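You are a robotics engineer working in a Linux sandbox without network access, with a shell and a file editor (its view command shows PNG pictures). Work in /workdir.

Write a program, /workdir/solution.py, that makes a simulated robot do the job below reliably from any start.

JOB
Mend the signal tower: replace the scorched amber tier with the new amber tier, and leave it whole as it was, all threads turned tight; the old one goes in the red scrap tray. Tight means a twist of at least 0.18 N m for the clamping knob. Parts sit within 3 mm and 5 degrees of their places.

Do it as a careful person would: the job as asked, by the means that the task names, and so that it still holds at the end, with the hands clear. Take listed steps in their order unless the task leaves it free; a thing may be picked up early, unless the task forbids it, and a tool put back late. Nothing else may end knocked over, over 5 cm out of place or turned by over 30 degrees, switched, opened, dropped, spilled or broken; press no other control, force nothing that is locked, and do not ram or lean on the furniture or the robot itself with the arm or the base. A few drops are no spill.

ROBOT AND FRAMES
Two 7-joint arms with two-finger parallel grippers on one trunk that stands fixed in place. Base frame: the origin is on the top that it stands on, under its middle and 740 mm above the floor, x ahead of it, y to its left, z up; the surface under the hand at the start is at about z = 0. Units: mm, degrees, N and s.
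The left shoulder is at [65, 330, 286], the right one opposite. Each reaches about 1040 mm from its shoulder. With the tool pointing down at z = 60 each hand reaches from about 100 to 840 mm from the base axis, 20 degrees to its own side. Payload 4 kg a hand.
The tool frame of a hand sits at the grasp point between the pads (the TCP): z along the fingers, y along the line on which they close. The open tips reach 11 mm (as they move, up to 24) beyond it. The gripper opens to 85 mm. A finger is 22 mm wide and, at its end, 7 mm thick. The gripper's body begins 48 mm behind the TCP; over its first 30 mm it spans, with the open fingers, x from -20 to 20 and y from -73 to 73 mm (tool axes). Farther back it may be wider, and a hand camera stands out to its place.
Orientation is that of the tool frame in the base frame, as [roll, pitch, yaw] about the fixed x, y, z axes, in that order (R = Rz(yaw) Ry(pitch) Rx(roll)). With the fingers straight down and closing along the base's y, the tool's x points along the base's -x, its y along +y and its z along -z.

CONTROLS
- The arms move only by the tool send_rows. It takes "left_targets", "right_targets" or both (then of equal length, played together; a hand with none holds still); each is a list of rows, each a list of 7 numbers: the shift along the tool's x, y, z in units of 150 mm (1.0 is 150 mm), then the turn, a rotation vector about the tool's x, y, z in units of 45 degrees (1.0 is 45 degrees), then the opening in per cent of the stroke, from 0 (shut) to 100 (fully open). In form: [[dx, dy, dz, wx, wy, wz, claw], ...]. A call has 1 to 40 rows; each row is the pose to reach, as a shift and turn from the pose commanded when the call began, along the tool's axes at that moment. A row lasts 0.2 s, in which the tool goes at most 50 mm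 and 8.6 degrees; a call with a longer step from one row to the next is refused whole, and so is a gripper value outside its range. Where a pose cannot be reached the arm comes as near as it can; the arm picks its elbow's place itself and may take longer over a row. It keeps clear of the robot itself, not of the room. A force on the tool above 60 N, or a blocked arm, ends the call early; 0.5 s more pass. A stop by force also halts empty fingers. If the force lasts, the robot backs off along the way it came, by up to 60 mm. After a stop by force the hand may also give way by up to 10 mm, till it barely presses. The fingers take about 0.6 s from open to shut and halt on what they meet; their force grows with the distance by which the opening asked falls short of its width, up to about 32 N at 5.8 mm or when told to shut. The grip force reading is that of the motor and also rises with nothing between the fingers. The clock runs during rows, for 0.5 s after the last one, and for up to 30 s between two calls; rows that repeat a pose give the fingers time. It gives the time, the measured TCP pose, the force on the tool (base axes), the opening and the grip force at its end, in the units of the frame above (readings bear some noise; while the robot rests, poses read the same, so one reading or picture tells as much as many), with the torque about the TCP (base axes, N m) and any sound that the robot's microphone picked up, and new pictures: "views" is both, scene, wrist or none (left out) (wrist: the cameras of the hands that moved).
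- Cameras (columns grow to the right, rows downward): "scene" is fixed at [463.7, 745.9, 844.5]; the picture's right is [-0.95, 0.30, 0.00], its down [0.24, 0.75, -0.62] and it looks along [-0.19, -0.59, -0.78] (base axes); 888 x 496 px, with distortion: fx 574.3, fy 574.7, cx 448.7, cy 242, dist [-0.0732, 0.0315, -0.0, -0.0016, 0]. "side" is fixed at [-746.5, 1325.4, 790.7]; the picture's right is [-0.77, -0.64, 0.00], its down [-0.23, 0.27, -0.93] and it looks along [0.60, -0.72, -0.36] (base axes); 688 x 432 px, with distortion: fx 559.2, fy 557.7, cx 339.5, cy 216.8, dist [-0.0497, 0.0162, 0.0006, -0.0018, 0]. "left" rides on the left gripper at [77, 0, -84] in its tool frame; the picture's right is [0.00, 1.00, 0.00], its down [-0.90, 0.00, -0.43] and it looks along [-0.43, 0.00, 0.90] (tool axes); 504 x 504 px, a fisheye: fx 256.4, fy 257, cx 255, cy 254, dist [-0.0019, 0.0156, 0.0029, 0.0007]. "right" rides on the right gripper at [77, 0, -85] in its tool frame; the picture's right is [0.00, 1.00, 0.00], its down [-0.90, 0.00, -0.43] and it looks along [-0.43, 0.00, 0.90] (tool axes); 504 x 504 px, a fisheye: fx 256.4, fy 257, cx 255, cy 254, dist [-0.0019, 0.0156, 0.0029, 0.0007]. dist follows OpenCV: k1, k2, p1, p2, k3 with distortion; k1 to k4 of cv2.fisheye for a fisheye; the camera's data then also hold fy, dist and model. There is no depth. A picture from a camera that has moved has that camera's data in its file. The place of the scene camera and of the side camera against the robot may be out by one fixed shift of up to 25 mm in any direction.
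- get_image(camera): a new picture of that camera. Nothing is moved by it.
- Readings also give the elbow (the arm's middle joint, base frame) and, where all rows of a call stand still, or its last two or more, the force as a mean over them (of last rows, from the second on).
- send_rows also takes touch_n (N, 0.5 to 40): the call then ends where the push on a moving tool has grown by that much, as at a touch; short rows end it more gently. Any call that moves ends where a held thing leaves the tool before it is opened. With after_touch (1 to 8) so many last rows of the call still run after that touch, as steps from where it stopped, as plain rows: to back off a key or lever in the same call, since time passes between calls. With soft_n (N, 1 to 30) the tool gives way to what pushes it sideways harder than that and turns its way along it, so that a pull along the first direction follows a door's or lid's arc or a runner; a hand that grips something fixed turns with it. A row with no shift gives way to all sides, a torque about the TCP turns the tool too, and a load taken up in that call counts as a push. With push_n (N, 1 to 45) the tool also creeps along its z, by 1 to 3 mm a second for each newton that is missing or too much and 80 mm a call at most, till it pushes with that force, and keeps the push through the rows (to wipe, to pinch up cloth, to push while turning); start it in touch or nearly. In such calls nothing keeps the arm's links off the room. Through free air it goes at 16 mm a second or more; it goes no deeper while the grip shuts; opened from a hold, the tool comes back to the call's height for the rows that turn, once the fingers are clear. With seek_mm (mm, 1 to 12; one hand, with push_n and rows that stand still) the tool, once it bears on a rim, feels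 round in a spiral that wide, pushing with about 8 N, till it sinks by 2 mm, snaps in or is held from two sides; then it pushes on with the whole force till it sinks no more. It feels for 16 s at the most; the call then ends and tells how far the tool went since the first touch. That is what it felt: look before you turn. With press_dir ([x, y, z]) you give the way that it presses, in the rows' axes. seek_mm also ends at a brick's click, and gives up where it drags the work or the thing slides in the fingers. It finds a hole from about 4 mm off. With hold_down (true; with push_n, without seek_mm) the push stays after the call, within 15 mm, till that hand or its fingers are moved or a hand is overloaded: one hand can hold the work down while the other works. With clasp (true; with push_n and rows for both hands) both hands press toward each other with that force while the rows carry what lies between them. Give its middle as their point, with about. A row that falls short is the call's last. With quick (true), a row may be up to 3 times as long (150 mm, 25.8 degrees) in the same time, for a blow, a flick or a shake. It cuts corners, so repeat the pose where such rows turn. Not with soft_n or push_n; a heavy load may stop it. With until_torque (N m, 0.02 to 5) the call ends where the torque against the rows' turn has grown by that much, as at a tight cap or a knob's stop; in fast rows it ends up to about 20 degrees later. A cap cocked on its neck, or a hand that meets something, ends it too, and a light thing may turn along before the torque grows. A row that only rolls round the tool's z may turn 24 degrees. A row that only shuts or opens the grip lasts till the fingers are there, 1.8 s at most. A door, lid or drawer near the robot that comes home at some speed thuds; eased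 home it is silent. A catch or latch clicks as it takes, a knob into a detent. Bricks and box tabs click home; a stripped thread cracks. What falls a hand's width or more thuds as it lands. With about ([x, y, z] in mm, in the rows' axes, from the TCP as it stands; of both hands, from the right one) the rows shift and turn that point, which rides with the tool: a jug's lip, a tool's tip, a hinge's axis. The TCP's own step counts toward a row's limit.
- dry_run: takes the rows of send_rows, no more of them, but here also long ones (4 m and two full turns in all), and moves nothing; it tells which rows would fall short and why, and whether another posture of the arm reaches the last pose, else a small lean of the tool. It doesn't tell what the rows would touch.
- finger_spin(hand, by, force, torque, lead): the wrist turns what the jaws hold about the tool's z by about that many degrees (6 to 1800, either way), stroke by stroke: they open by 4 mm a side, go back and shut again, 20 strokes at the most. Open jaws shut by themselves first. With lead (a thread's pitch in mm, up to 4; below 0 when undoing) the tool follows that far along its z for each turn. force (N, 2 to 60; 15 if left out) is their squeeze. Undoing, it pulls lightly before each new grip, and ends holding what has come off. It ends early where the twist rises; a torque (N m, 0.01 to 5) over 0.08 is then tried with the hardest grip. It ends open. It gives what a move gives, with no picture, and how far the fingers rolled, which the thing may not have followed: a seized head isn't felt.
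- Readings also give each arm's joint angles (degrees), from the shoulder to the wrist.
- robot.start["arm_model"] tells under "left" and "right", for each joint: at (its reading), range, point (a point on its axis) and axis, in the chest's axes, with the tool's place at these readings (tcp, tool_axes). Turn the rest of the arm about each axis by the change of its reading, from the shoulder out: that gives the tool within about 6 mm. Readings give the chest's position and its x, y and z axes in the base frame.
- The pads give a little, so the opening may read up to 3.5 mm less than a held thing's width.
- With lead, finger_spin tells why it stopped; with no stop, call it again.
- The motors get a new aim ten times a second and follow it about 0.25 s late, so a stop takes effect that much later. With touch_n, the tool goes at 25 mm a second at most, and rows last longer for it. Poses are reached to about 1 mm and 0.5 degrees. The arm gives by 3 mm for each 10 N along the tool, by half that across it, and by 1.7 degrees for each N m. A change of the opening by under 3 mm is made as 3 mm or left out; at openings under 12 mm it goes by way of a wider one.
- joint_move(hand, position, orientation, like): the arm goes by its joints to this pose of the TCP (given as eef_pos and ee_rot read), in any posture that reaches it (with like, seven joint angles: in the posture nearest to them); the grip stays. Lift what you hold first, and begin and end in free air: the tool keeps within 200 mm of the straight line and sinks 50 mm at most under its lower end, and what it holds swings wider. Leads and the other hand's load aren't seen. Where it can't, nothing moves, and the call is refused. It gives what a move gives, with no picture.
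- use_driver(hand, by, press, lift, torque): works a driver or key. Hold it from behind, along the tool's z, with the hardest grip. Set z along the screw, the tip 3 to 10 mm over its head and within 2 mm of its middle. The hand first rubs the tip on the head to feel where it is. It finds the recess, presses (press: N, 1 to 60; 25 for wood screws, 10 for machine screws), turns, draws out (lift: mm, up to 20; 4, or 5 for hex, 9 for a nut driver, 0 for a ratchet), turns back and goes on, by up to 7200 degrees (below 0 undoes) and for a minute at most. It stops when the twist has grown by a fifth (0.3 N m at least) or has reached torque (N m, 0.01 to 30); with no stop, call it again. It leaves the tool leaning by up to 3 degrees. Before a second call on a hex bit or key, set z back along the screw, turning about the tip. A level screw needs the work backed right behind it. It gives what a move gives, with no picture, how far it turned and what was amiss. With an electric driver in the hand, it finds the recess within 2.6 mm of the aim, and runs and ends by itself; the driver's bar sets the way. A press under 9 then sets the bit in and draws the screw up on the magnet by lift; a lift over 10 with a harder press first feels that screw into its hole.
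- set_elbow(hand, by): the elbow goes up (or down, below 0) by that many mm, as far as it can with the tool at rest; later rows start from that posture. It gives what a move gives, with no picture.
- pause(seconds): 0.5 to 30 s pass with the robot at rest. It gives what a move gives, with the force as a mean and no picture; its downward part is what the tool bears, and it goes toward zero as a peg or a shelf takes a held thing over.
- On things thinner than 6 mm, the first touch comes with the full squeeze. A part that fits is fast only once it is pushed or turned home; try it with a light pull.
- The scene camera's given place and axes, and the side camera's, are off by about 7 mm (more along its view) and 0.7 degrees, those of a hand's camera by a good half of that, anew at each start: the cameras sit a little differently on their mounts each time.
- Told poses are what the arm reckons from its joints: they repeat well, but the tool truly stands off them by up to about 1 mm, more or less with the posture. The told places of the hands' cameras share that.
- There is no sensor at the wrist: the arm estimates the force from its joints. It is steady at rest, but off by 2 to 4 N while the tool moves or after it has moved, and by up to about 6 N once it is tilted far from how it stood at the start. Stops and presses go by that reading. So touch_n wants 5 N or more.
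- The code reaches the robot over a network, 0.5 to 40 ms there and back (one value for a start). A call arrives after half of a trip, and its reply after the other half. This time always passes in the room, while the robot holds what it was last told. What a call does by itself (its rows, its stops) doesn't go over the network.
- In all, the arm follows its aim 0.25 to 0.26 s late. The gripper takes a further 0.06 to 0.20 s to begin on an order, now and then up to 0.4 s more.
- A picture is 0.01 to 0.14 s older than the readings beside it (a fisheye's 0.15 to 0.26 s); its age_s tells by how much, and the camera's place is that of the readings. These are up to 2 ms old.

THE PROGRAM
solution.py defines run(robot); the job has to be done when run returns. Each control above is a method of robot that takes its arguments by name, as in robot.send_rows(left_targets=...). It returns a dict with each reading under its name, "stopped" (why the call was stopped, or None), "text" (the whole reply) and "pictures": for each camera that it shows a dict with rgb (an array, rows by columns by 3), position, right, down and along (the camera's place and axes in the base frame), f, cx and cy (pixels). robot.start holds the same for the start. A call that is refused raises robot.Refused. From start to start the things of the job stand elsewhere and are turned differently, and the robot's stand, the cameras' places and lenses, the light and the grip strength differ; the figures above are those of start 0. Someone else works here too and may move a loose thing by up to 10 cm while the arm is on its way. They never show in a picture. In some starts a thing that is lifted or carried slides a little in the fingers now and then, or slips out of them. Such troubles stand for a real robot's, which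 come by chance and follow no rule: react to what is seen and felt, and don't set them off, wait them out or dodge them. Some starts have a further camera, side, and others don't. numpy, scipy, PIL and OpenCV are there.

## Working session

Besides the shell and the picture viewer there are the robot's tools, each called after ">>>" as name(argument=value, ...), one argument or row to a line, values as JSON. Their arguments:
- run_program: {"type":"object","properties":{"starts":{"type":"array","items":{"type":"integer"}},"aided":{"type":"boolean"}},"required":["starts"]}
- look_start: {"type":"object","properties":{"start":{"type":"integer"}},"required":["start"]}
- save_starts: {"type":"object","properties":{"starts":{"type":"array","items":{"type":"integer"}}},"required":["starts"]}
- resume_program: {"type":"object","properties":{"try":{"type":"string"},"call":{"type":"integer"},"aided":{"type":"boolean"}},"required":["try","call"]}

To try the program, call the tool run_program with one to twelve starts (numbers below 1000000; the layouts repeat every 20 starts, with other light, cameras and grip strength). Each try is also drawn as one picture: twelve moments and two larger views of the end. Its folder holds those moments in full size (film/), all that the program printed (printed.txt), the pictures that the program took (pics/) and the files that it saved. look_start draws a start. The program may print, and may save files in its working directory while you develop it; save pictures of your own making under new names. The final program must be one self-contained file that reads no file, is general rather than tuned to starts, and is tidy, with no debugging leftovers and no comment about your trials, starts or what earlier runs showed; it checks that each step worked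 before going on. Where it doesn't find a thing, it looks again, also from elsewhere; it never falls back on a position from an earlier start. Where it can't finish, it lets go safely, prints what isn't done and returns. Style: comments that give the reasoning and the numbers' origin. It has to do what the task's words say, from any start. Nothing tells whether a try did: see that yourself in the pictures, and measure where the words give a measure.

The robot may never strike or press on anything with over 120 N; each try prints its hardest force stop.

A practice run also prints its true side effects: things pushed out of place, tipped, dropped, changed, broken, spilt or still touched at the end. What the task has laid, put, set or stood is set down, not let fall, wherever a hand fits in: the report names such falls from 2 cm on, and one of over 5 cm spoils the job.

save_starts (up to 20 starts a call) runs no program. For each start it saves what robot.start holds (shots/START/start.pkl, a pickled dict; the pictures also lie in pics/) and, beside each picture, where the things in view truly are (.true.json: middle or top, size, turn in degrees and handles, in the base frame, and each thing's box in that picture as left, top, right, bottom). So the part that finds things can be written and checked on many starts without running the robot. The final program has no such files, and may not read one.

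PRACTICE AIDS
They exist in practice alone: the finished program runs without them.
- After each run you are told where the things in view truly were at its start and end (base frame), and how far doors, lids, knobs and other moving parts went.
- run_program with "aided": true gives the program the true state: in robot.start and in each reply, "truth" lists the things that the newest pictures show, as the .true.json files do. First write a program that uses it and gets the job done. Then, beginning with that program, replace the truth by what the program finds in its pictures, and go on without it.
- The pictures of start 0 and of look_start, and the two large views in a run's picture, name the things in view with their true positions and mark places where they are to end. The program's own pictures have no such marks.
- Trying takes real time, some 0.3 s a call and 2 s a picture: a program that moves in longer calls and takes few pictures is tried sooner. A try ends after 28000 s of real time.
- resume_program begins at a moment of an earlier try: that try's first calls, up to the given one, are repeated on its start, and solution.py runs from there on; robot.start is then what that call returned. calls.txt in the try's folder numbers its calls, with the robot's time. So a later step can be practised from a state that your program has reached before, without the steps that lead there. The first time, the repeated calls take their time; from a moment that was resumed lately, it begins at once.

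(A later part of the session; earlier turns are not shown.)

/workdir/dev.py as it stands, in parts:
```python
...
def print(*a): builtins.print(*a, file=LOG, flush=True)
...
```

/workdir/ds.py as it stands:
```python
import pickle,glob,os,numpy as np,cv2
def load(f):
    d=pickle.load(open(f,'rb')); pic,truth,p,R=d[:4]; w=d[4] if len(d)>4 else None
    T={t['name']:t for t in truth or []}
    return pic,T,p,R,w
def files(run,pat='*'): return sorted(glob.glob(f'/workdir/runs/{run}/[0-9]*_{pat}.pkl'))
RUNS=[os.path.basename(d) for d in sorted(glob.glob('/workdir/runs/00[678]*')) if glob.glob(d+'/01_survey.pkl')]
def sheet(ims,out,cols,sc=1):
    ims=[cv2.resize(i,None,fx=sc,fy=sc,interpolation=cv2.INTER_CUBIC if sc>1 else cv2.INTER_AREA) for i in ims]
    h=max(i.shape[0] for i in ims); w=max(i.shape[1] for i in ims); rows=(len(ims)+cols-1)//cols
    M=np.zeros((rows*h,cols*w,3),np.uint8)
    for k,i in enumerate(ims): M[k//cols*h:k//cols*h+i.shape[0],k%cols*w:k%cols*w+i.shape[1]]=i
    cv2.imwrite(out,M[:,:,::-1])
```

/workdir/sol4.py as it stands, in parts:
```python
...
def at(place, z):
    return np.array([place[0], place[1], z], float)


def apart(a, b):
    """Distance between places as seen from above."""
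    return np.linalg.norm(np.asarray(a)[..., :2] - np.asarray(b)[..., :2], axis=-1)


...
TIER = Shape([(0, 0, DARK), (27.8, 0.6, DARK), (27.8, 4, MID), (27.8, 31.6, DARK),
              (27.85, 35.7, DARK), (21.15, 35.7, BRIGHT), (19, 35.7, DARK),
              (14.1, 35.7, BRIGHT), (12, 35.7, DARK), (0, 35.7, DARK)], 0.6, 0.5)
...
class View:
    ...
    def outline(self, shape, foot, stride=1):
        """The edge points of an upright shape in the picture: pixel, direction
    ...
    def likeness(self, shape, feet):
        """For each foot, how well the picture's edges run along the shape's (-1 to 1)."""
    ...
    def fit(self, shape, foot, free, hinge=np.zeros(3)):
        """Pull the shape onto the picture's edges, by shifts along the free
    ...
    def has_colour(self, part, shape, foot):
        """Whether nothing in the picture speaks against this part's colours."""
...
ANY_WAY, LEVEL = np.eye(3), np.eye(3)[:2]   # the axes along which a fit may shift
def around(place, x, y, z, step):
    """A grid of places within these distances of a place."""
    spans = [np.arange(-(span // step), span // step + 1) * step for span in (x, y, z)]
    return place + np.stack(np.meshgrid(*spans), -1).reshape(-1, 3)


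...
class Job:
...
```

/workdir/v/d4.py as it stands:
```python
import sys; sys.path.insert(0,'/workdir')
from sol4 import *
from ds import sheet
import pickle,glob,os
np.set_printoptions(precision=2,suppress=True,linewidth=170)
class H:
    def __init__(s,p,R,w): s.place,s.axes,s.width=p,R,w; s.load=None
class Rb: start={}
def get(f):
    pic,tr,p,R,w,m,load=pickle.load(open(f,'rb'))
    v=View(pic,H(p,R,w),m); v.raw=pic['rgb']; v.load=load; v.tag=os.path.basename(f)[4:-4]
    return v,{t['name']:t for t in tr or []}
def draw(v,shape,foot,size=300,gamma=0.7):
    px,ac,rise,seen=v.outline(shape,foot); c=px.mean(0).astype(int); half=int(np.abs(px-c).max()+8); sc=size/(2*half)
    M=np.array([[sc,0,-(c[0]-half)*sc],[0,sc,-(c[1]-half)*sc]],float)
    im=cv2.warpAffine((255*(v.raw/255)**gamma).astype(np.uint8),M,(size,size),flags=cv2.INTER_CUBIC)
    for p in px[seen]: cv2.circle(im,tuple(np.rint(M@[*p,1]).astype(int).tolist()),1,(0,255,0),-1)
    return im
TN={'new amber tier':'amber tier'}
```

>>> run_program(
  starts=[60400,60401,60402,60511,60512,60513,60514,60515,60516,60517,60518,60519],
  aided=true,
)

```text
start 60400: the program ran to its end; ended at 850 s after 347 calls; force stops 0; side effects: none; picture: runs/042_start60400/film.png
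truly, at the start (base frame, mm): green tier middle [365.0, 230.0, 54.0], turned -90.0 degrees; amber tier middle [216.0, 42.0, 18.0], turned 136.0 degrees; red tier middle [365.0, 230.0, 126.0], turned -90.0 degrees; buzzer middle [365.0, 230.0, 152.0], turned -90.0 degrees; clamping knob middle [365.0, 230.0, 172.0], turned -90.0 degrees; scorched amber tier middle [365.0, 230.0, 90.0], turned -90.0 degrees; red scrap tray top [365.0, 420.0, 4.0], turned -90.0 degrees; tower leaflet middle [588.0, 188.0, 133.0], turned -80.0 degrees; red plug middle [308.0, -155.0, 6.0], turned 180.0 degrees
truly, at the end (base frame, mm): green tier middle [365.0, 230.0, 54.0], turned -90.0 degrees; amber tier middle [365.0, 230.0, 90.0], turned 152.0 degrees; red tier middle [365.0, 230.0, 126.0], turned -90.0 degrees; buzzer middle [365.0, 230.0, 152.0], turned -89.0 degrees; clamping knob middle [365.0, 230.0, 172.0], turned 0.0 degrees; scorched amber tier middle [366.0, 420.0, 22.0], turned -59.0 degrees; red scrap tray top [365.0, 420.0, 4.0], turned -90.0 degrees; tower leaflet middle [588.0, 188.0, 133.0], turned -80.0 degrees; scrap tray middle [365.0, 420.0, 15.0], turned -90.0 degrees
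INJECT drop clamping knob [342.4 162.3 225. ]
clamping knob: it is not between the fingers
clamping knob: the fingers met something on the way down
clamping knob: the fingers met something on the way down
INJECT drop new amber tier [290.7 136.6 225.5]
new amber tier: it is not between the fingers
The knob resists with 0.66 N m.
The tower is mended, and the scorched tier is in the tray.

start 60401: the program ran to its end; ended at 821 s after 326 calls; force stops 0; side effects: none; picture: runs/042_start60401/film.png
truly, at the start (base frame, mm): green tier middle [365.0, 230.0, 54.0], turned -90.0 degrees; amber tier middle [258.0, 121.0, 18.0], turned 45.0 degrees; red tier middle [365.0, 230.0, 126.0], turned -90.0 degrees; buzzer middle [365.0, 230.0, 152.0], turned -90.0 degrees; clamping knob middle [365.0, 230.0, 172.0], turned -90.0 degrees; scorched amber tier middle [365.0, 230.0, 90.0], turned -90.0 degrees; red scrap tray top [365.0, 420.0, 4.0], turned -90.0 degrees; tower leaflet middle [613.0, 257.0, 133.0], turned -82.0 degrees; scrap tray middle [365.0, 420.0, 15.0], turned -90.0 degrees
truly, at the end (base frame, mm): green tier middle [365.0, 230.0, 54.0], turned -90.0 degrees; amber tier middle [365.0, 230.0, 90.0], turned 45.0 degrees; red tier middle [366.0, 230.0, 126.0], turned 77.0 degrees; buzzer middle [365.0, 230.0, 152.0], turned 78.0 degrees; clamping knob middle [365.0, 230.0, 172.0], turned -19.0 degrees; scorched amber tier middle [365.0, 419.0, 22.0], turned -60.0 degrees; red scrap tray top [365.0, 420.0, 4.0], turned -90.0 degrees; tower leaflet middle [613.0, 257.0, 133.0], turned -82.0 degrees; scrap tray middle [365.0, 420.0, 15.0], turned -90.0 degrees
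INJECT drop buzzer [350.1 138.1 224.8]
buzzer: it is not between the fingers
INJECT drop red tier [413.1 126.6 225. ]
red tier: it is not between the fingers
The knob resists with 0.36 N m.
The tower is mended, and the scorched tier is in the tray.

start 60402: the program ran to its end; ended at 1004 s after 427 calls; force stops 0; side effects: scrap tray was pushed out of place; picture: runs/042_start60402/film.png
truly, at the start (base frame, mm): green tier middle [365.0, 180.0, 54.0], turned -90.0 degrees; amber tier middle [253.0, 61.0, 18.0], turned 160.0 degrees; red tier middle [365.0, 180.0, 126.0], turned -90.0 degrees; buzzer middle [365.0, 180.0, 152.0], turned -90.0 degrees; clamping knob middle [365.0, 180.0, 172.0], turned -90.0 degrees; scorched amber tier middle [365.0, 180.0, 90.0], turned -90.0 degrees; red scrap tray top [365.0, 370.0, 4.0], turned -90.0 degrees; scrap tray middle [365.0, 370.0, 15.0], turned -90.0 degrees
truly, at the end (base frame, mm): green tier middle [366.0, 180.0, 54.0], turned -92.0 degrees; amber tier middle [364.0, 179.0, 90.0], turned 109.0 degrees; red tier middle [365.0, 181.0, 126.0], turned -26.0 degrees; buzzer middle [365.0, 181.0, 152.0], turned -26.0 degrees; clamping knob middle [365.0, 180.0, 172.0], turned 82.0 degrees; scorched amber tier middle [140.0, -57.0, 22.0], turned 144.0 degrees; red scrap tray top [137.0, -56.0, 4.0], turned 0.0 degrees; tower leaflet middle [617.0, 283.0, 133.0], turned -101.0 degrees
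INJECT drop scorched amber tier [365.2 298.8  66.1]
scorched amber tier: it is not between the fingers
INJECT drop clamping knob [365.9 180.8 224.5]
clamping knob: it is not between the fingers
The knob resists with 0.59 N m.
The tower is mended, and the scorched tier is in the tray.

start 60511: the program ran to its end; ended at 845 s after 348 calls; force stops 0; side effects: none; picture: runs/042_start60511/film.png
truly, at the start (base frame, mm): green tier middle [365.0, 180.0, 54.0], turned -90.0 degrees; amber tier middle [404.0, 18.0, 18.0], turned 50.0 degrees; red tier middle [365.0, 180.0, 126.0], turned -90.0 degrees; buzzer middle [365.0, 180.0, 152.0], turned -90.0 degrees; clamping knob middle [365.0, 180.0, 172.0], turned -90.0 degrees; scorched amber tier middle [365.0, 180.0, 90.0], turned -90.0 degrees; red scrap tray top [365.0, 370.0, 4.0], turned -90.0 degrees; tower leaflet middle [611.0, 220.0, 133.0], turned -81.0 degrees; blue plug middle [232.0, -165.0, 6.0], turned 180.0 degrees; scrap tray middle [365.0, 370.0, 15.0], turned -90.0 degrees; red plug middle [308.0, -205.0, 6.0], turned 180.0 degrees
truly, at the end (base frame, mm): green tier middle [366.0, 180.0, 54.0], turned -90.0 degrees; amber tier middle [366.0, 180.0, 90.0], turned 76.0 degrees; red tier middle [366.0, 180.0, 126.0], turned -91.0 degrees; buzzer middle [365.0, 179.0, 152.0], turned -90.0 degrees; clamping knob middle [365.0, 180.0, 172.0], turned 90.0 degrees; scorched amber tier middle [365.0, 370.0, 22.0], turned -60.0 degrees; red scrap tray top [365.0, 370.0, 4.0], turned -90.0 degrees; tower leaflet middle [611.0, 220.0, 133.0], turned -81.0 degrees; scrap tray middle [365.0, 370.0, 15.0], turned -90.0 degrees
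INJECT drop clamping knob [332.5 115.1 224.9]
clamping knob: it is not between the fingers
clamping knob: it has moved
INJECT drop red tier [320.7 -39.4  58.9]
red tier: it is not between the fingers
The knob resists with 0.33 N m.
The tower is mended, and the scorched tier is in the tray.

start 60512: the program ran to its end; ended at 799 s after 370 calls; force stops 0; side effects: none; picture: runs/042_start60512/film.png
truly, at the start (base frame, mm): green tier middle [365.0, 380.0, 54.0], turned -90.0 degrees; amber tier middle [277.0, 355.0, 18.0], turned 18.0 degrees; red tier middle [365.0, 380.0, 126.0], turned -90.0 degrees; buzzer middle [365.0, 380.0, 152.0], turned -90.0 degrees; clamping knob middle [365.0, 380.0, 172.0], turned -90.0 degrees; scorched amber tier middle [365.0, 380.0, 90.0], turned -90.0 degrees; red scrap tray top [365.0, 570.0, 4.0], turned -90.0 degrees; black plug middle [346.0, -75.0, 6.0], turned 179.0 degrees; red plug middle [308.0, -5.0, 6.0], turned 179.0 degrees; yellow plug middle [270.0, -90.0, 6.0], turned 179.0 degrees; blue plug middle [232.0, 35.0, 6.0], turned 179.0 degrees; wiring chart middle [684.0, -230.0, 133.0], turned -90.0 degrees
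truly, at the end (base frame, mm): green tier middle [366.0, 380.0, 54.0], turned -90.0 degrees; amber tier middle [365.0, 380.0, 90.0], turned 27.0 degrees; red tier middle [365.0, 381.0, 126.0], turned 71.0 degrees; buzzer middle [351.0, 301.0, 8.0], turned -90.0 degrees; clamping knob middle [415.0, 246.0, 13.0], turned -177.0 degrees; scorched amber tier middle [364.0, 571.0, 22.0], turned -60.0 degrees; red scrap tray top [365.0, 570.0, 4.0], turned -90.0 degrees; tower leaflet middle [635.0, 482.0, 133.0], turned -95.0 degrees; scrap tray middle [365.0, 570.0, 15.0], turned -90.0 degrees
INJECT drop red tier [432.3 292.9 225.1]
red tier: it is not between the fingers
INJECT drop buzzer [349.9 295.4 224.6]
buzzer: it is not between the fingers
buzzer: it is not seen where it was
buzzer: the arm fell short
buzzer: the arm fell short
buzzer: the arm fell short
buzzer: the arm fell short
buzzer: the arm fell short
buzzer: the arm fell short
buzzer: the arm fell short
buzzer: the arm fell short
buzzer: the arm fell short
Stopped: the buzzer did not get to its place. Not done: put the buzzer back; screw the knob tight.

start 60513: the program ran to its end; ended at 817 s after 358 calls; force stops 0; side effects: none; picture: runs/042_start60513/film.png
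truly, at the start (base frame, mm): green tier middle [365.0, 180.0, 54.0], turned -90.0 degrees; amber tier middle [293.0, 87.0, 18.0], turned -33.0 degrees; red tier middle [365.0, 180.0, 126.0], turned -90.0 degrees; buzzer middle [365.0, 180.0, 152.0], turned -90.0 degrees; clamping knob middle [365.0, 180.0, 172.0], turned -90.0 degrees; scorched amber tier middle [365.0, 180.0, 90.0], turned -90.0 degrees; red scrap tray top [365.0, 370.0, 4.0], turned -90.0 degrees; tower leaflet middle [650.0, 74.0, 133.0], turned -99.0 degrees
truly, at the end (base frame, mm): green tier middle [366.0, 180.0, 54.0], turned -90.0 degrees; amber tier middle [365.0, 181.0, 90.0], turned -47.0 degrees; red tier middle [364.0, 180.0, 126.0], turned -90.0 degrees; buzzer middle [365.0, 180.0, 152.0], turned -81.0 degrees; clamping knob middle [365.0, 180.0, 172.0], turned -21.0 degrees; scorched amber tier middle [365.0, 371.0, 22.0], turned -60.0 degrees; red scrap tray top [365.0, 370.0, 4.0], turned -90.0 degrees; scrap tray middle [365.0, 370.0, 15.0], turned -90.0 degrees; tower leaflet middle [650.0, 74.0, 133.0], turned -99.0 degrees
INJECT drop buzzer [430.4 214.8 224.8]
buzzer: it is not between the fingers
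new amber tier: it is not seen where it was
The knob resists with 0.58 N m.
The tower is mended, and the scorched tier is in the tray.

start 60514: the program ran to its end; ended at 838 s after 327 calls; force stops 0; side effects: none; picture: runs/042_start60514/film.png
truly, at the start (base frame, mm): green tier middle [365.0, 230.0, 54.0], turned -90.0 degrees; amber tier middle [420.0, 10.0, 18.0], turned 7.0 degrees; red tier middle [365.0, 230.0, 126.0], turned -90.0 degrees; buzzer middle [365.0, 230.0, 152.0], turned -90.0 degrees; clamping knob middle [365.0, 230.0, 172.0], turned -90.0 degrees; scorched amber tier middle [365.0, 230.0, 90.0], turned -90.0 degrees; red scrap tray top [365.0, 420.0, 4.0], turned -90.0 degrees; red plug middle [308.0, -155.0, 6.0], turned 179.0 degrees; blue plug middle [232.0, -115.0, 6.0], turned 179.0 degrees
truly, at the end (base frame, mm): green tier middle [364.0, 230.0, 54.0], turned -90.0 degrees; amber tier middle [365.0, 230.0, 90.0], turned 6.0 degrees; red tier middle [365.0, 230.0, 126.0], turned -90.0 degrees; buzzer middle [365.0, 230.0, 152.0], turned -90.0 degrees; clamping knob middle [365.0, 230.0, 172.0], turned -34.0 degrees; scorched amber tier middle [365.0, 420.0, 22.0], turned -62.0 degrees; red scrap tray top [365.0, 420.0, 4.0], turned -90.0 degrees; tower leaflet middle [615.0, 300.0, 133.0], turned -81.0 degrees; scrap tray middle [365.0, 420.0, 15.0], turned -90.0 degrees
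INJECT drop scorched amber tier [365.5 229.3 225.1]
scorched amber tier: it is not between the fingers
INJECT drop clamping knob [345.7 159.4 224.8]
clamping knob: it is not between the fingers
The knob resists with 0.60 N m.
The tower is mended, and the scorched tier is in the tray.

start 60515: the program ran to its end; ended at 852 s after 336 calls; force stops 0; side effects: none; picture: runs/042_start60515/film.png
truly, at the start (base frame, mm): green tier middle [365.0, 180.0, 54.0], turned -90.0 degrees; amber tier middle [331.0, 42.0, 18.0], turned 154.0 degrees; red tier middle [365.0, 180.0, 126.0], turned -90.0 degrees; buzzer middle [365.0, 180.0, 152.0], turned -90.0 degrees; clamping knob middle [365.0, 180.0, 172.0], turned -90.0 degrees; scorched amber tier middle [365.0, 180.0, 90.0], turned -90.0 degrees; red scrap tray top [365.0, 370.0, 4.0], turned -90.0 degrees; tower leaflet middle [592.0, 287.0, 133.0], turned -81.0 degrees; scrap tray middle [365.0, 370.0, 15.0], turned -90.0 degrees; red tape gun middle [304.0, 704.0, 29.0], turned 10.0 degrees
truly, at the end (base frame, mm): green tier middle [365.0, 180.0, 54.0], turned -90.0 degrees; amber tier middle [365.0, 181.0, 90.0], turned 134.0 degrees; red tier middle [364.0, 181.0, 126.0], turned 81.0 degrees; buzzer middle [365.0, 181.0, 152.0], turned -90.0 degrees; clamping knob middle [365.0, 180.0, 172.0], turned -27.0 degrees; scorched amber tier middle [365.0, 370.0, 22.0], turned -60.0 degrees; red scrap tray top [365.0, 370.0, 4.0], turned -90.0 degrees; tower leaflet middle [592.0, 287.0, 133.0], turned -81.0 degrees; scrap tray middle [365.0, 370.0, 15.0], turned -90.0 degrees
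INJECT drop red tier [405.7 -30.  225. ]
red tier: it is not between the fingers
INJECT drop red tier [385.1  75.6 225. ]
red tier: it is not between the fingers
The knob resists with 0.52 N m.
The tower is mended, and the scorched tier is in the tray.

start 60516: the program ran to its end; ended at 887 s after 385 calls; force stops 0; side effects: none; picture: runs/042_start60516/film.png
truly, at the start (base frame, mm): green tier middle [365.0, 230.0, 54.0], turned -90.0 degrees; amber tier middle [324.0, 121.0, 18.0], turned -46.0 degrees; red tier middle [365.0, 230.0, 126.0], turned -90.0 degrees; buzzer middle [365.0, 230.0, 152.0], turned -90.0 degrees; clamping knob middle [365.0, 230.0, 172.0], turned -90.0 degrees; scorched amber tier middle [365.0, 230.0, 90.0], turned -90.0 degrees; red scrap tray top [365.0, 420.0, 4.0], turned -90.0 degrees; tower leaflet middle [606.0, 233.0, 133.0], turned -83.0 degrees; blue plug middle [232.0, -115.0, 6.0], turned 180.0 degrees; red plug middle [308.0, -155.0, 6.0], turned 180.0 degrees; scrap tray middle [365.0, 420.0, 15.0], turned -90.0 degrees; black plug middle [346.0, -225.0, 6.0], turned 180.0 degrees
truly, at the end (base frame, mm): green tier middle [365.0, 230.0, 54.0], turned -90.0 degrees; amber tier middle [366.0, 230.0, 90.0], turned -37.0 degrees; red tier middle [366.0, 230.0, 126.0], turned -90.0 degrees; buzzer middle [365.0, 230.0, 152.0], turned -103.0 degrees; clamping knob middle [365.0, 230.0, 172.0], turned 21.0 degrees; scorched amber tier middle [365.0, 420.0, 22.0], turned -60.0 degrees; red scrap tray top [365.0, 420.0, 4.0], turned -90.0 degrees; tower leaflet middle [606.0, 233.0, 133.0], turned -83.0 degrees; scrap tray middle [365.0, 420.0, 15.0], turned -90.0 degrees
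INJECT drop clamping knob [430.2  99.3 224.8]
clamping knob: it is not between the fingers
INJECT drop buzzer [365.2  30.5  54.5]
buzzer: it is not between the fingers
The knob resists with 0.40 N m.
The tower is mended, and the scorched tier is in the tray.

start 60517: the program ran to its end; ended at 817 s after 334 calls; force stops 0; side effects: none; picture: runs/042_start60517/film.png
truly, at the start (base frame, mm): green tier middle [365.0, 280.0, 54.0], turned -90.0 degrees; amber tier middle [260.0, 351.0, 18.0], turned 161.0 degrees; red tier middle [365.0, 280.0, 126.0], turned -90.0 degrees; buzzer middle [365.0, 280.0, 152.0], turned -90.0 degrees; clamping knob middle [365.0, 280.0, 172.0], turned -90.0 degrees; scorched amber tier middle [365.0, 280.0, 90.0], turned -90.0 degrees; red scrap tray top [365.0, 470.0, 4.0], turned -90.0 degrees; scrap tray middle [365.0, 470.0, 15.0], turned -90.0 degrees; tower leaflet middle [644.0, 257.0, 133.0], turned -80.0 degrees; red plug middle [308.0, -105.0, 6.0], turned 180.0 degrees
truly, at the end (base frame, mm): green tier middle [365.0, 280.0, 54.0], turned -91.0 degrees; amber tier middle [365.0, 281.0, 90.0], turned -29.0 degrees; red tier middle [364.0, 280.0, 126.0], turned -88.0 degrees; buzzer middle [365.0, 280.0, 152.0], turned -84.0 degrees; clamping knob middle [365.0, 280.0, 172.0], turned 150.0 degrees; scorched amber tier middle [365.0, 470.0, 22.0], turned -60.0 degrees; red scrap tray top [365.0, 470.0, 4.0], turned -90.0 degrees; tower leaflet middle [646.0, 257.0, 133.0], turned -80.0 degrees; scrap tray middle [365.0, 470.0, 15.0], turned -90.0 degrees
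INJECT drop scorched amber tier [364.3 280.7 224.5]
scorched amber tier: it is not between the fingers
INJECT drop red tier [421.9 235.4 224.2]
red tier: it is not between the fingers
The knob resists with 0.64 N m.
The tower is mended, and the scorched tier is in the tray.

start 60518: the program ran to its end; ended at 734 s after 377 calls; force stops 0; side effects: none; picture: runs/042_start60518/film.png
truly, at the start (base frame, mm): green tier middle [365.0, 380.0, 54.0], turned -90.0 degrees; amber tier middle [225.0, 341.0, 18.0], turned -175.0 degrees; red tier middle [365.0, 380.0, 126.0], turned -90.0 degrees; buzzer middle [365.0, 380.0, 152.0], turned -90.0 degrees; clamping knob middle [365.0, 380.0, 172.0], turned -90.0 degrees; scorched amber tier middle [365.0, 380.0, 90.0], turned -90.0 degrees; red scrap tray top [365.0, 570.0, 4.0], turned -90.0 degrees; red plug middle [308.0, -5.0, 6.0], turned 179.0 degrees; black plug middle [346.0, -75.0, 6.0], turned 179.0 degrees; blue plug middle [232.0, 35.0, 6.0], turned 179.0 degrees; yellow plug middle [270.0, -90.0, 6.0], turned 179.0 degrees
truly, at the end (base frame, mm): green tier middle [365.0, 380.0, 54.0], turned -90.0 degrees; amber tier middle [365.0, 379.0, 90.0], turned 57.0 degrees; red tier middle [467.0, 151.0, 18.0], turned -80.0 degrees; buzzer middle [361.0, 147.0, 8.0], turned -82.0 degrees; clamping knob middle [387.0, 234.0, 13.0], turned -175.0 degrees; scorched amber tier middle [365.0, 568.0, 22.0], turned -110.0 degrees; red scrap tray top [365.0, 570.0, 4.0], turned -90.0 degrees; red plug middle [308.0, -5.0, 6.0], turned 179.0 degrees; tower leaflet middle [564.0, 446.0, 133.0], turned -89.0 degrees; black plug middle [346.0, -75.0, 6.0], turned 179.0 degrees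; blue plug middle [232.0, 35.0, 6.0], turned 179.0 degrees
INJECT drop new amber tier [296.6 359.2 225.6]
new amber tier: it is not between the fingers
red tier: it is not seen where it was
red tier: it is not seen where it was
red tier: it is not seen where it was
red tier: it is not seen where it was
red tier: it is not seen where it was
red tier: it is not seen where it was
red tier: it is not seen where it was
red tier: it is not seen where it was
red tier: it is not seen where it was
red tier: it is not seen where it was
Stopped: the red tier did not get to its place. Not done: put the red tier back; put the buzzer back; screw the knob tight.

start 60519: the program ran to its end; ended at 833 s after 350 calls; force stops 0; side effects: none; picture: runs/042_start60519/film.png
truly, at the start (base frame, mm): green tier middle [365.0, 180.0, 54.0], turned -90.0 degrees; amber tier middle [429.0, 255.0, 18.0], turned 83.0 degrees; red tier middle [365.0, 180.0, 126.0], turned -90.0 degrees; buzzer middle [365.0, 180.0, 152.0], turned -90.0 degrees; clamping knob middle [365.0, 180.0, 172.0], turned -90.0 degrees; scorched amber tier middle [365.0, 180.0, 90.0], turned -90.0 degrees; red scrap tray top [365.0, 370.0, 4.0], turned -90.0 degrees; scrap tray middle [365.0, 370.0, 15.0], turned -90.0 degrees; red tape gun middle [304.0, 704.0, 29.0], turned 10.0 degrees
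truly, at the end (base frame, mm): green tier middle [364.0, 180.0, 54.0], turned -90.0 degrees; amber tier middle [365.0, 179.0, 90.0], turned -75.0 degrees; red tier middle [366.0, 180.0, 126.0], turned -96.0 degrees; buzzer middle [365.0, 179.0, 152.0], turned 84.0 degrees; clamping knob middle [365.0, 180.0, 172.0], turned -27.0 degrees; scorched amber tier middle [365.0, 370.0, 22.0], turned -59.0 degrees; red scrap tray top [365.0, 370.0, 4.0], turned -90.0 degrees; scrap tray middle [365.0, 370.0, 15.0], turned -90.0 degrees; tower leaflet middle [630.0, 295.0, 133.0], turned -101.0 degrees
INJECT drop buzzer [390.4 113.9 225.2]
buzzer: it is not between the fingers
INJECT drop scorched amber tier [364.6 179.9 224.8]
scorched amber tier: it is not between the fingers
buzzer: it is not seen where it was
The knob resists with 0.30 N m.
The tower is mended, and the scorched tier is in the tray.
```

```bash
cd /workdir && f(){ echo == $1; grep -v "^   \(cal\|hand\|spin\|LOST\)" runs/042_start$1/log.txt | awk "/$2/{f=1} f" | head -$3 | cut -c1-170; }; f 60518 "INJECT drop new" 26; f 60512 "INJECT drop buzz" 16; f 60402 "INJECT drop scor" 22; ls runs/042_start60518 | sed -n 38,50p
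```

```text
== 60518
INJECT drop new amber tier [296.6 359.2 225.6]
new amber tier: it is not between the fingers
   dropped? [430s #33] new am 450 None err None true [174. 338.   0.] 0 0 -83.0
   dropped? [463s #34] new am 450 [177.7 337.    0. ] err [ 3.7 -1.   0. ] 0 0 -83.0
[463s #34] found new amber tier [177.7 337.    0. ] err [ 3.7 -1.   0. ] (0, 0)
   plan new am [177.7 337.    0. ] [array([177.7, 337. ,  25. ]), -320, 42]
   dropped? [508s #35] new am 18 [176.1 338.8   0. ] err [2.1 0.8 0. ] 0 2 -83.0
   dropped? [514s #36] new am 18 [176.  338.6   0. ] err [2.  0.6 0. ] 0 4 -83.0
[528s #36] took new amber tier 55.5 [-40.9, 15.4, -16.5, 124.5, -6.6, 81.5, 166.8]
   go {'step': 5, 'touch_n': 8} to [366.4 378.7  88.7] at [367.  379.6  97.8] F [1.5, -1.0, -1.1] T [0.35, 0.05, 0.16] stopped in row 22 (left hand): the force on the to
[557s #39] found new amber tier [366.3 380.   69.6] err [ 1.3  1.  -2.4] False
   plan red ti [469.6 149.5   0. ] [array([469.6, 149.5,  27. ]), -80, 0.0]
[561s #40] found red tier [469.  151.3   0. ] err [2.  0.3 0. ] False
   plan red ti [469.  151.3   0. ] [array([469. , 151.3,  27. ]), -80, 0.0]
red tier: it is not seen where it was
   plan red ti [468.8 152.1   0. ] [array([468.8, 152.1,  27. ]), -50, 0.0]
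[577s #43] found red tier [469.  151.3   0. ] err [2.  0.3 0. ] False
   plan red ti [469.  151.3   0. ] [array([469. , 151.3,  27. ]), -50, 0.0]
red tier: it is not seen where it was
   plan red ti [468.9 151.7   0. ] [array([468.9, 151.7,  27. ]), -140, 0.0]
[594s #46] found red tier [469.6 151.1   0. ] err [2.6 0.1 0. ] False
   plan red ti [469.6 151.1   0. ] [array([469.6, 151.1,  27. ]), -140, 0.0]
red tier: it is not seen where it was
   plan red ti [469.4 151.5   0. ] [array([469.4, 151.5,  27. ]), -170, 0.0]
[611s #49] found red tier [469.2 151.1   0. ] err [2.2 0.1 0. ] False
   plan red ti [469.2 151.1   0. ] [array([469.2, 151.1,  27. ]), -170, 0.0]
== 60512
INJECT drop buzzer [349.9 295.4 224.6]
buzzer: it is not between the fingers
   dropped? [554s #48] buzzer 450 None err None true [351. 301.   0.] 0 0 0.0
   dropped? [562s #49] buzzer 450 [-74.8 478.1   0. ] err [-425.8  177.1    0. ] 180 0 0.0
[562s #49] found buzzer [-74.8 478.1   0. ] err [-425.8  177.1    0. ] (180, 0)
   plan buzzer [-74.8 478.1   0. ] [array([-75.8, 483.8,  25.5]), -80, -35.0]
   dropped? [575s #50] buzzer 18 None err None true [351. 301.   0.] 180 0 0.0
buzzer: it is not seen where it was
   plan buzzer [-74.8 478.1   0. ] [array([-80.6, 478.1,  25.5]), 0, -35.0]
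   dropped? [588s #51] buzzer 130 None err None true [351. 301.   0.] 180 0 0.0
buzzer: the arm fell short
   plan buzzer [-74.8 478.1   0. ] [array([-80.6, 478.1,  25.5]), 0, -35.0]
   dropped? [616s #52] buzzer 130 None err None true [351. 301.   0.] 180 0 0.0
buzzer: the arm fell short
   plan buzzer [-74.8 478.1   0. ] [array([-80.6, 478.1,  25.5]), 0, -35.0]
   dropped? [639s #53] buzzer 130 None err None true [351. 301.   0.] 180 0 0.0
== 60402
INJECT drop scorched amber tier [365.2 298.8  66.1]
scorched amber tier: it is not between the fingers
   plan scorch [365.6 298.3   0. ] [array([365.6, 298.3,  25. ]), -320, 42]
   dropped? [402s #25] scorch 130 [370.5 282.7   0. ] err [  0.5   0.7 -14. ] TILT 45 45 272 192.0
[402s #25] found scorched amber tier [370.5 282.7   0. ] err [  0.5   0.7 -14. ] TILT 45 (45, 272)
   plan scorch [370.5 282.7   0. ] [array([370.5, 282.7,  40.9]), np.float64(-178.27404478255266), 0.0]
   dropped? [437s #26] scorch 18 [370.8 282.5   0. ] err [  0.8   0.5 -14. ] TILT 45 45 269 192.0
[457s #26] took scorched amber tier 38.9 [-6.3, 7.6, -16.7, 115.2, 2.7, 57.6, -13.3]
   go {'step': 5, 'touch_n': 8} to [220. -50.   5.] at [218.6 -50.3  39.9] F [0.0, 0.2, 1.2] T [0.17, 0.12, 0.02] stopped in row 14 (left hand): the force on the to
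[475s #26] swung scorched amber tier [219.9 -50.1 380.1 -89.8   0. ]
   plan scorch [220. -50.   0.] [array([220., -50.,  25.]), -100, 42]
   dropped? [478s #27] scorch 130 [221.1 -49.4   0. ] err [ 1.1  0.6 -9. ] TILT 90 90 0 0.0
[478s #27] found scorched amber tier [221.1 -49.4   0. ] err [ 1.1  0.6 -9. ] TILT 90 (90, 0)
   plan scorch [221.1 -49.4   0. ] [array([226.8, -49.3,  36.8]), np.float64(-179.76711292644947), -35.0]
   dropped? [515s #28] scorch 18 [222.9 -49.1   0. ] err [ 2.9  0.9 -9. ] TILT 90 90 0 0.0
   dropped? [521s #29] scorch 18 [222.9 -49.2   0. ] err [ 2.9  0.8 -9. ] TILT 90 90 0 0.0
[534s #29] took scorched amber tier 54.0 [35.1, 36.4, -20.4, 84.4, -16.0, 82.7, -49.4]
   go {'step': 5, 'touch_n': 8} to [460. 460.   5.] at [460.  459.8  29.8] F [0.5, -1.7, 1.2] T [0.52, -0.17, 0.24] stopped in row 16 (left hand): the force on the to
[556s #29] swung scorched amber tier [459.9 460.  380.3 -90.1   0.1]
   plan scorch [460. 460.   0.] [array([460., 460.,  25.]), -90, 42]
   dropped? [559s #30] scorch 130 [461.  470.1   0. ] err [-0.   1.1  0. ] 0 0 15.0
[559s #30] found scorched amber tier [461.  470.1   0. ] err [-0.   1.1  0. ] (0, 0)
038_aims.pkl
039_views.pkl
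040_views.pkl
041_reach_table.pkl
042_reach_table.pkl
043_views.pkl
044_reach_table.pkl
045_reach_table.pkl
046_views.pkl
047_reach_table.pkl
048_reach_table.pkl
049_views.pkl
050_reach_table.pkl
```

```bash
cd /workdir/v && cat > g21.py <<'E'
from d4 import *
import re
exec(open('g14.py').read().split('def job_for')[1].split('def cands')[0].join(['def job_for','']))
ims=[]
r='/workdir/runs/042_start60518'
for n in ('042','045','048'):
    f=glob.glob(f'{r}/{n}_*.pkl')[0]
    v,tr=get(f); J=Job(Rb); p=J.red; foot=at(tr['red tier']['centre'],0)
    near=around(foot,6,6,0,1.5); sc=v.likeness(TIER,near); ft,_,sup=v.fit(TIER,near[sc.argmax()],LEVEL)
    ft3,_,sup3=v.fit(TIER,near[sc.argmax()],ANY_WAY)
    print(n,'score',sc.max(),'sup',sup,ft,'3d',ft3,sup3,'col',v.has_colour(p,TIER,ft),v.grey,'tool',v.tool)
    im=v.raw.copy()
    px,ac,rise,seen=v.outline(TIER,ft)
    for q in px[seen]: cv2.circle(im,tuple(np.rint(q).astype(int).tolist()),1,(0,255,0),-1)
    ims.append(im)
cv2.imwrite('o.png',np.hstack(ims)[...,::-1])
E
python3 g21.py; grep "cal " /workdir/runs/042_start60518/log.txt | cut -c1-190; grep -v "^   \(cal\|hand\|spin\|LOST\)" /workdir/runs/042_start60518/log.txt | sed -n 3,24p | cut -c1-140
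```

```text
042 score 0.8915595428805771 sup 0.4210042957216501 [468.8  152.38   0.  ] 3d [469.22 151.07  -2.11] 0.8974869240935033 col True [118. 116. 112.] tool [469.9 152.1  27.1]
045 score 0.9119248535365567 sup 0.41933286682917525 [468.3  152.31   0.  ] 3d [469.25 151.32  -2.13] 0.8747435351117299 col True [112. 111. 107.] tool [469.  151.4  27.8]
048 score 0.920482004212137 sup 0.48112397652405964 [469.5  151.78   0.  ] 3d [468.45 150.84  -2.12] 0.9087103108947094 col True [84. 84. 82.] tool [469.9 151.2  26.5]
   cal clampi [369.4 385.1 170.3] err [ 4.4  5.1 10.8] mount [-0.02, -3.34, 9.07, 0.12, -0.0, -0.0] rod [369.4 384.3]
   cal clampi [364.  378.5 148.7] err [ -1.   -1.5 -10.8] mount [-1.07, -3.01, 6.5, 0.01, 0.48, 0.22] rod [369.4 383.6]
   cal clampi [364.5 377.6 151.9] err [-0.5 -2.4 -7.6] mount [-3.17, -1.75, -1.12, -0.1, 0.11, 0.19] rod [366.5 381.2]
   cal clampi [368.5 371.7 170.6] err [ 3.5 -8.3 11.1] mount [-2.62, -0.31, 0.09, 0.16, 0.32, 0.11] rod [366.7 379.7]
   cal clampi [365.8 380.5 160.1] err [0.8 0.5 0.6] mount [-2.4, -0.41, -0.04, 0.21, 0.25, 0.14] rod [366.7 380. ]
   cal clampi [365.  380.7 158.8] err [ 0.   0.7 -0.7] mount [-2.25, -1.24, -0.44, -0.07, 0.17, 0.15] rod [366.6 380.1]
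   cal buzzer [367.5 378.4 142.8] err [ 2.5 -1.6 -1.2] mount [-2.26, -1.0, -0.8, 0.17, 0.12, 0.14] rod [366.9 380.1]
   cal buzzer [367.8 379.1 143.2] err [ 2.8 -0.9 -0.8] mount [-2.71, -1.39, -1.07, 0.09, 0.26, 0.16] rod [367.1 380.1]
   cal red ti [368.1 378.8 106.9] err [ 2.1 -1.2 -1.1] mount [-2.45, -1.09, -1.26, 0.26, 0.13, 0.15] rod [367.2 380.1]
   cal red ti [368.1 378.9 107.3] err [ 2.1 -1.1 -0.7] mount [-2.88, -1.69, -1.44, 0.08, 0.29, 0.17] rod [367.4 380.1]
   cal scorch [366.4 379.8  70.3] err [ 1.4 -0.2 -1.7] mount [-3.29, -1.54, -1.43, 0.12, 0.47, 0.07] rod [367.3 380. ]
   cal scorch [367.1 379.6  71. ] err [ 2.1 -0.4 -1. ] mount [-3.16, -1.87, -1.56, 0.02, 0.43, 0.07] rod [367.4 380. ]
   cal new am [366.3 380.   69.6] err [ 1.3  1.  -2.4] mount [-3.45, -1.87, -1.56, 0.01, 0.56, -0.0] rod [367.3 379.9]
[56s #8] found clamping knob [367.6 378.9 160.1] err [ 2.6 -1.1  0.6] False
[275s #9] took clamping knob 31.4 [51.3, 51.9, 114.1, 118.0, -45.9, 89.7, -174.8]
   plan clampi [390. 235.   0.] [array([390., 235.,  27.]), -110, np.float64(0.0)]
   stock [365. 565.] [('new am', '[228.7 338.6   0. ] err [ 3.7 -2.4  0. ]')]
   go {'step': 5, 'touch_n': 8} to [389.8 234.5  24.9] at [389.9 234.9  34. ] F [-0.1, 0.1, 0.2] T [0.04, 0.06, 0.04] stopped in row 13 (lef
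   plan clampi [390.4 232.9   0. ] [array([390.4, 232.9,  27. ]), -110, 0.0]
[297s #12] found clamping knob [388.9 231.9   0. ] err [ 1.9 -2.1 -0.5] False
[300s #13] found buzzer [367.5 378.4 142.8] err [ 2.5 -1.6 -1.2] False
[312s #14] took buzzer 55.9 [41.6, 8.2, 57.9, 117.8, -8.0, 57.8, -70.1]
   plan buzzer [365. 145.   0.] [array([365. , 145. ,  22.5]), -90, np.float64(0.0)]
   stock [370. 565.] [('new am', '[228.6 338.1   0. ] err [ 3.6 -2.9  0. ]')]
   go {'step': 5, 'touch_n': 8} to [363.7 146.5  12.9] at [363.5 146.3  22.2] F [1.0, 0.1, 0.0] T [-0.12, 0.03, -0.03] stopped in row 13 (le
   plan buzzer [364.2 144.8   0. ] [array([364.2, 144.8,  22.5]), -90, 0.0]
[330s #17] found buzzer [362.8 145.2   0. ] err [ 1.8 -1.8  0. ] False
[333s #18] found red tier [368.1 378.8 106.9] err [ 2.1 -1.2 -1.1] False
[345s #19] took red tier 55.9 [18.2, 6.6, 30.7, 116.8, -3.7, 57.9, -75.6]
   plan red ti [470. 150.   0.] [array([470., 150.,  27.]), -80, np.float64(0.0)]
   stock [365. 570.] [('new am', '[228.6 338.1   0. ] err [ 3.6 -2.9  0. ]')]
   go {'step': 5, 'touch_n': 8} to [469.8 151.2  16.8] at [469.6 150.3  27.1] F [-0.3, 0.2, -0.2] T [-0.04, -0.08, 0.07] stopped in row 13 (
   plan red ti [470.1 149.9   0. ] [array([470.1, 149.9,  27. ]), -80, 0.0]
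[362s #22] found red tier [469.6 149.5   0. ] err [ 2.6 -1.5  0. ] False
[366s #23] found scorched amber tier [366.4 379.8  70.3] err [ 1.4 -0.2 -1.7] False
```

View /workdir/v/o.png

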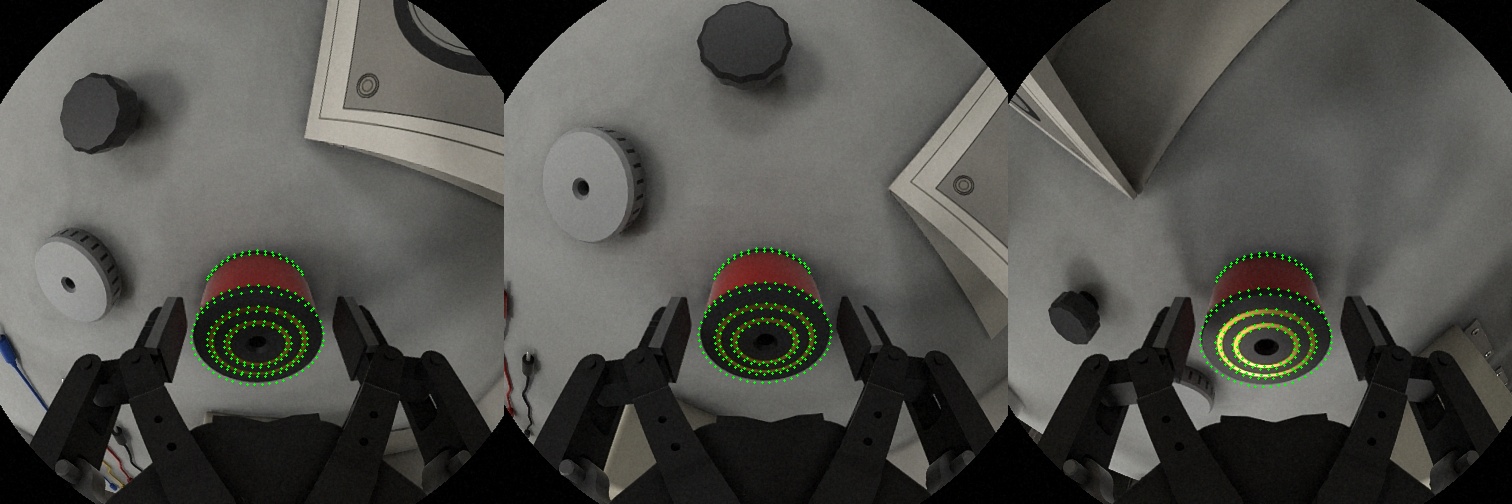

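```bash
cd /workdir && grep -h "\] took" runs/0[34]*/log.txt | awk '{for(i=1;i<=NF;i++) if($i ~ /^\[-?[0-9.]+,$/){print $4, $(i-1)}}' | awk '$1!="clamping" && $2<55' | sort -k2 -n | tr '\n' ';'; echo; cd v; cat > g22.py <<'E'
from d4 import *
import random,collections
from multiprocessing import Pool
cv2.setNumThreads(1)
J=Job(Rb); P={TN.get(p.name,p.name):p for p in J.parts}
def one(f):
    d=pickle.load(open(f,'rb'))
    if not d[1] or d[6]: return []
    v,tr=get(f); out=[]
    for n,t in tr.items():
        if n not in P or t['tilt']>1.5 or t['centre'][2]>25 or apart(t['centre'],v.tool)>12: continue
        p=P[n]; z=4 if abs(t['centre'][2]-p.shape.height/2-4)<1.2 else 0
        near=around(at(t['centre'],z),6,6,0,1.5); sc=v.likeness(p.shape,near); f0=near[sc.argmax()]
        r=[v.fit(p.shape,f0,fr) for fr in (np.eye(3)[:2],np.diag([1,1,0.15]),np.diag([1,1,0.3]))]
        out.append((p.colour if 'tier' not in n else 'tier',0 if v.tool[2]<50 else 1 if v.tool[2]<150 else 2,sc.max(),*[x[2] for x in r],*[apart(x[0],t['centre']) for x in r],r[1][0][2]-z,v.has_colour(p,p.shape,r[1][0]),f[14:]))
    return out
if __name__=='__main__':
    F=[f for f in sorted(glob.glob('/workdir/runs/0[34]*/*.pkl')) if 'views' in f or 'reach_table' in f]
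    print(len(F))
    with Pool(2) as Q: R=sum(Q.map(one,F,16),[])
    pickle.dump(R,open('g22.pkl','wb'))
    G=collections.defaultdict(list)
    for r in R: G[r[:2]].append(r[2:11])
    for k in sorted(G):
        a=np.array(G[k],float); q=lambda c,ps: '/'.join('%.2f'%x for x in np.percentile(a[:,c],ps))
        print(k,len(a),'score',q(0,[0,2,50]),'sup old',q(1,[0,2,50]),'0.15',q(2,[0,2,50]),'0.3',q(3,[0,2,50]),'err',q(4,[50,98]),q(5,[50,98]),q(6,[50,98]),'dz',q(7,[1,99]),'col',a[:,8].mean().round(3))
E
time python3 g22.py
```

```text
scorched 36.0;scorched 38.9;new 53.8;red 53.8;red 53.8;red 53.8;new 53.9;new 53.9;buzzer 54.0;buzzer 54.0;buzzer 54.0;new 54.0;new 54.0;new 54.0;new 54.0;new 54.0;new 54.0;new 54.0;new 54.0;new 54.0;red 54.0;red 54.0;scorched 54.0;scorched 54.0;scorched 54.0;scorched 54.0;new 54.1;new 54.1;red 54.1;new 54.2;new 54.3;new 54.3;new 54.3;new 54.3;new 54.3;new 54.3;buzzer 54.4;buzzer 54.4;new 54.4;red 54.4;red 54.4;red 54.4;scorched 54.4;red 54.5;red 54.5;red 54.5;new 54.7;new 54.7;new 54.7;new 54.7;red 54.7;red 54.7;red 54.7;red 54.7;scorched 54.7;buzzer 54.8;buzzer 54.8;new 54.8;new 54.8;new 54.8;new 54.8;new 54.8;new 54.8;new 54.8;red 54.8;red 54.8;red 54.8;scorched 54.8;scorched 54.8;scorched 54.8;buzzer 54.9;buzzer 54.9;new 54.9;new 54.9;
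2227
('black', 0) 58 score 0.60/0.60/0.66 sup old 0.41/0.41/0.49 0.15 0.40/0.41/0.48 0.3 0.41/0.41/0.48 err 0.75/1.68 0.73/1.60 0.77/1.59 dz -0.16/0.22 col 1.0
('black', 1) 89 score 0.66/0.68/0.77 sup old 0.17/0.49/0.60 0.15 0.44/0.51/0.61 0.3 0.49/0.52/0.61 err 0.77/1.93 0.75/1.77 0.72/1.81 dz -0.01/0.25 col 1.0
('black', 2) 147 score 0.83/0.88/0.92 sup old 0.47/0.59/0.70 0.15 0.47/0.59/0.70 0.3 0.47/0.60/0.70 err 1.11/2.83 1.12/2.83 1.10/2.80 dz 0.01/0.10 col 1.0
('grey', 0) 64 score 0.50/0.52/0.60 sup old 0.55/0.57/0.68 0.15 0.57/0.58/0.69 0.3 0.56/0.58/0.67 err 0.86/1.62 0.87/1.62 0.83/1.63 dz -0.39/0.22 col 1.0
('grey', 1) 74 score 0.63/0.65/0.73 sup old 0.58/0.63/0.71 0.15 0.59/0.63/0.72 0.3 0.60/0.62/0.71 err 0.82/1.91 0.82/1.90 0.83/1.88 dz -0.25/0.26 col 1.0
('grey', 2) 132 score 0.75/0.76/0.82 sup old 0.52/0.56/0.62 0.15 0.52/0.55/0.62 0.3 0.53/0.56/0.62 err 1.27/2.78 1.27/2.79 1.27/2.79 dz -0.10/0.02 col 1.0
('tier', 0) 145 score 0.86/0.87/0.92 sup old 0.40/0.41/0.91 0.15 0.81/0.84/0.92 0.3 0.81/0.85/0.92 err 0.78/2.28 0.79/2.09 0.79/2.24 dz -1.81/0.34 col 1.0
('tier', 1) 172 score 0.86/0.90/0.94 sup old 0.61/0.68/0.91 0.15 0.80/0.83/0.91 0.3 0.80/0.84/0.94 err 0.80/2.13 0.79/2.16 0.81/2.24 dz -1.31/-0.02 col 1.0
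('tier', 2) 277 score 0.83/0.86/0.89 sup old 0.72/0.78/0.93 0.15 0.73/0.77/0.93 0.3 0.70/0.77/0.92 err 0.88/2.37 0.88/2.36 0.89/2.29 dz -0.22/0.09 col 1.0
real	1m8.699s
user	1m53.894s
sys	0m14.902s
```

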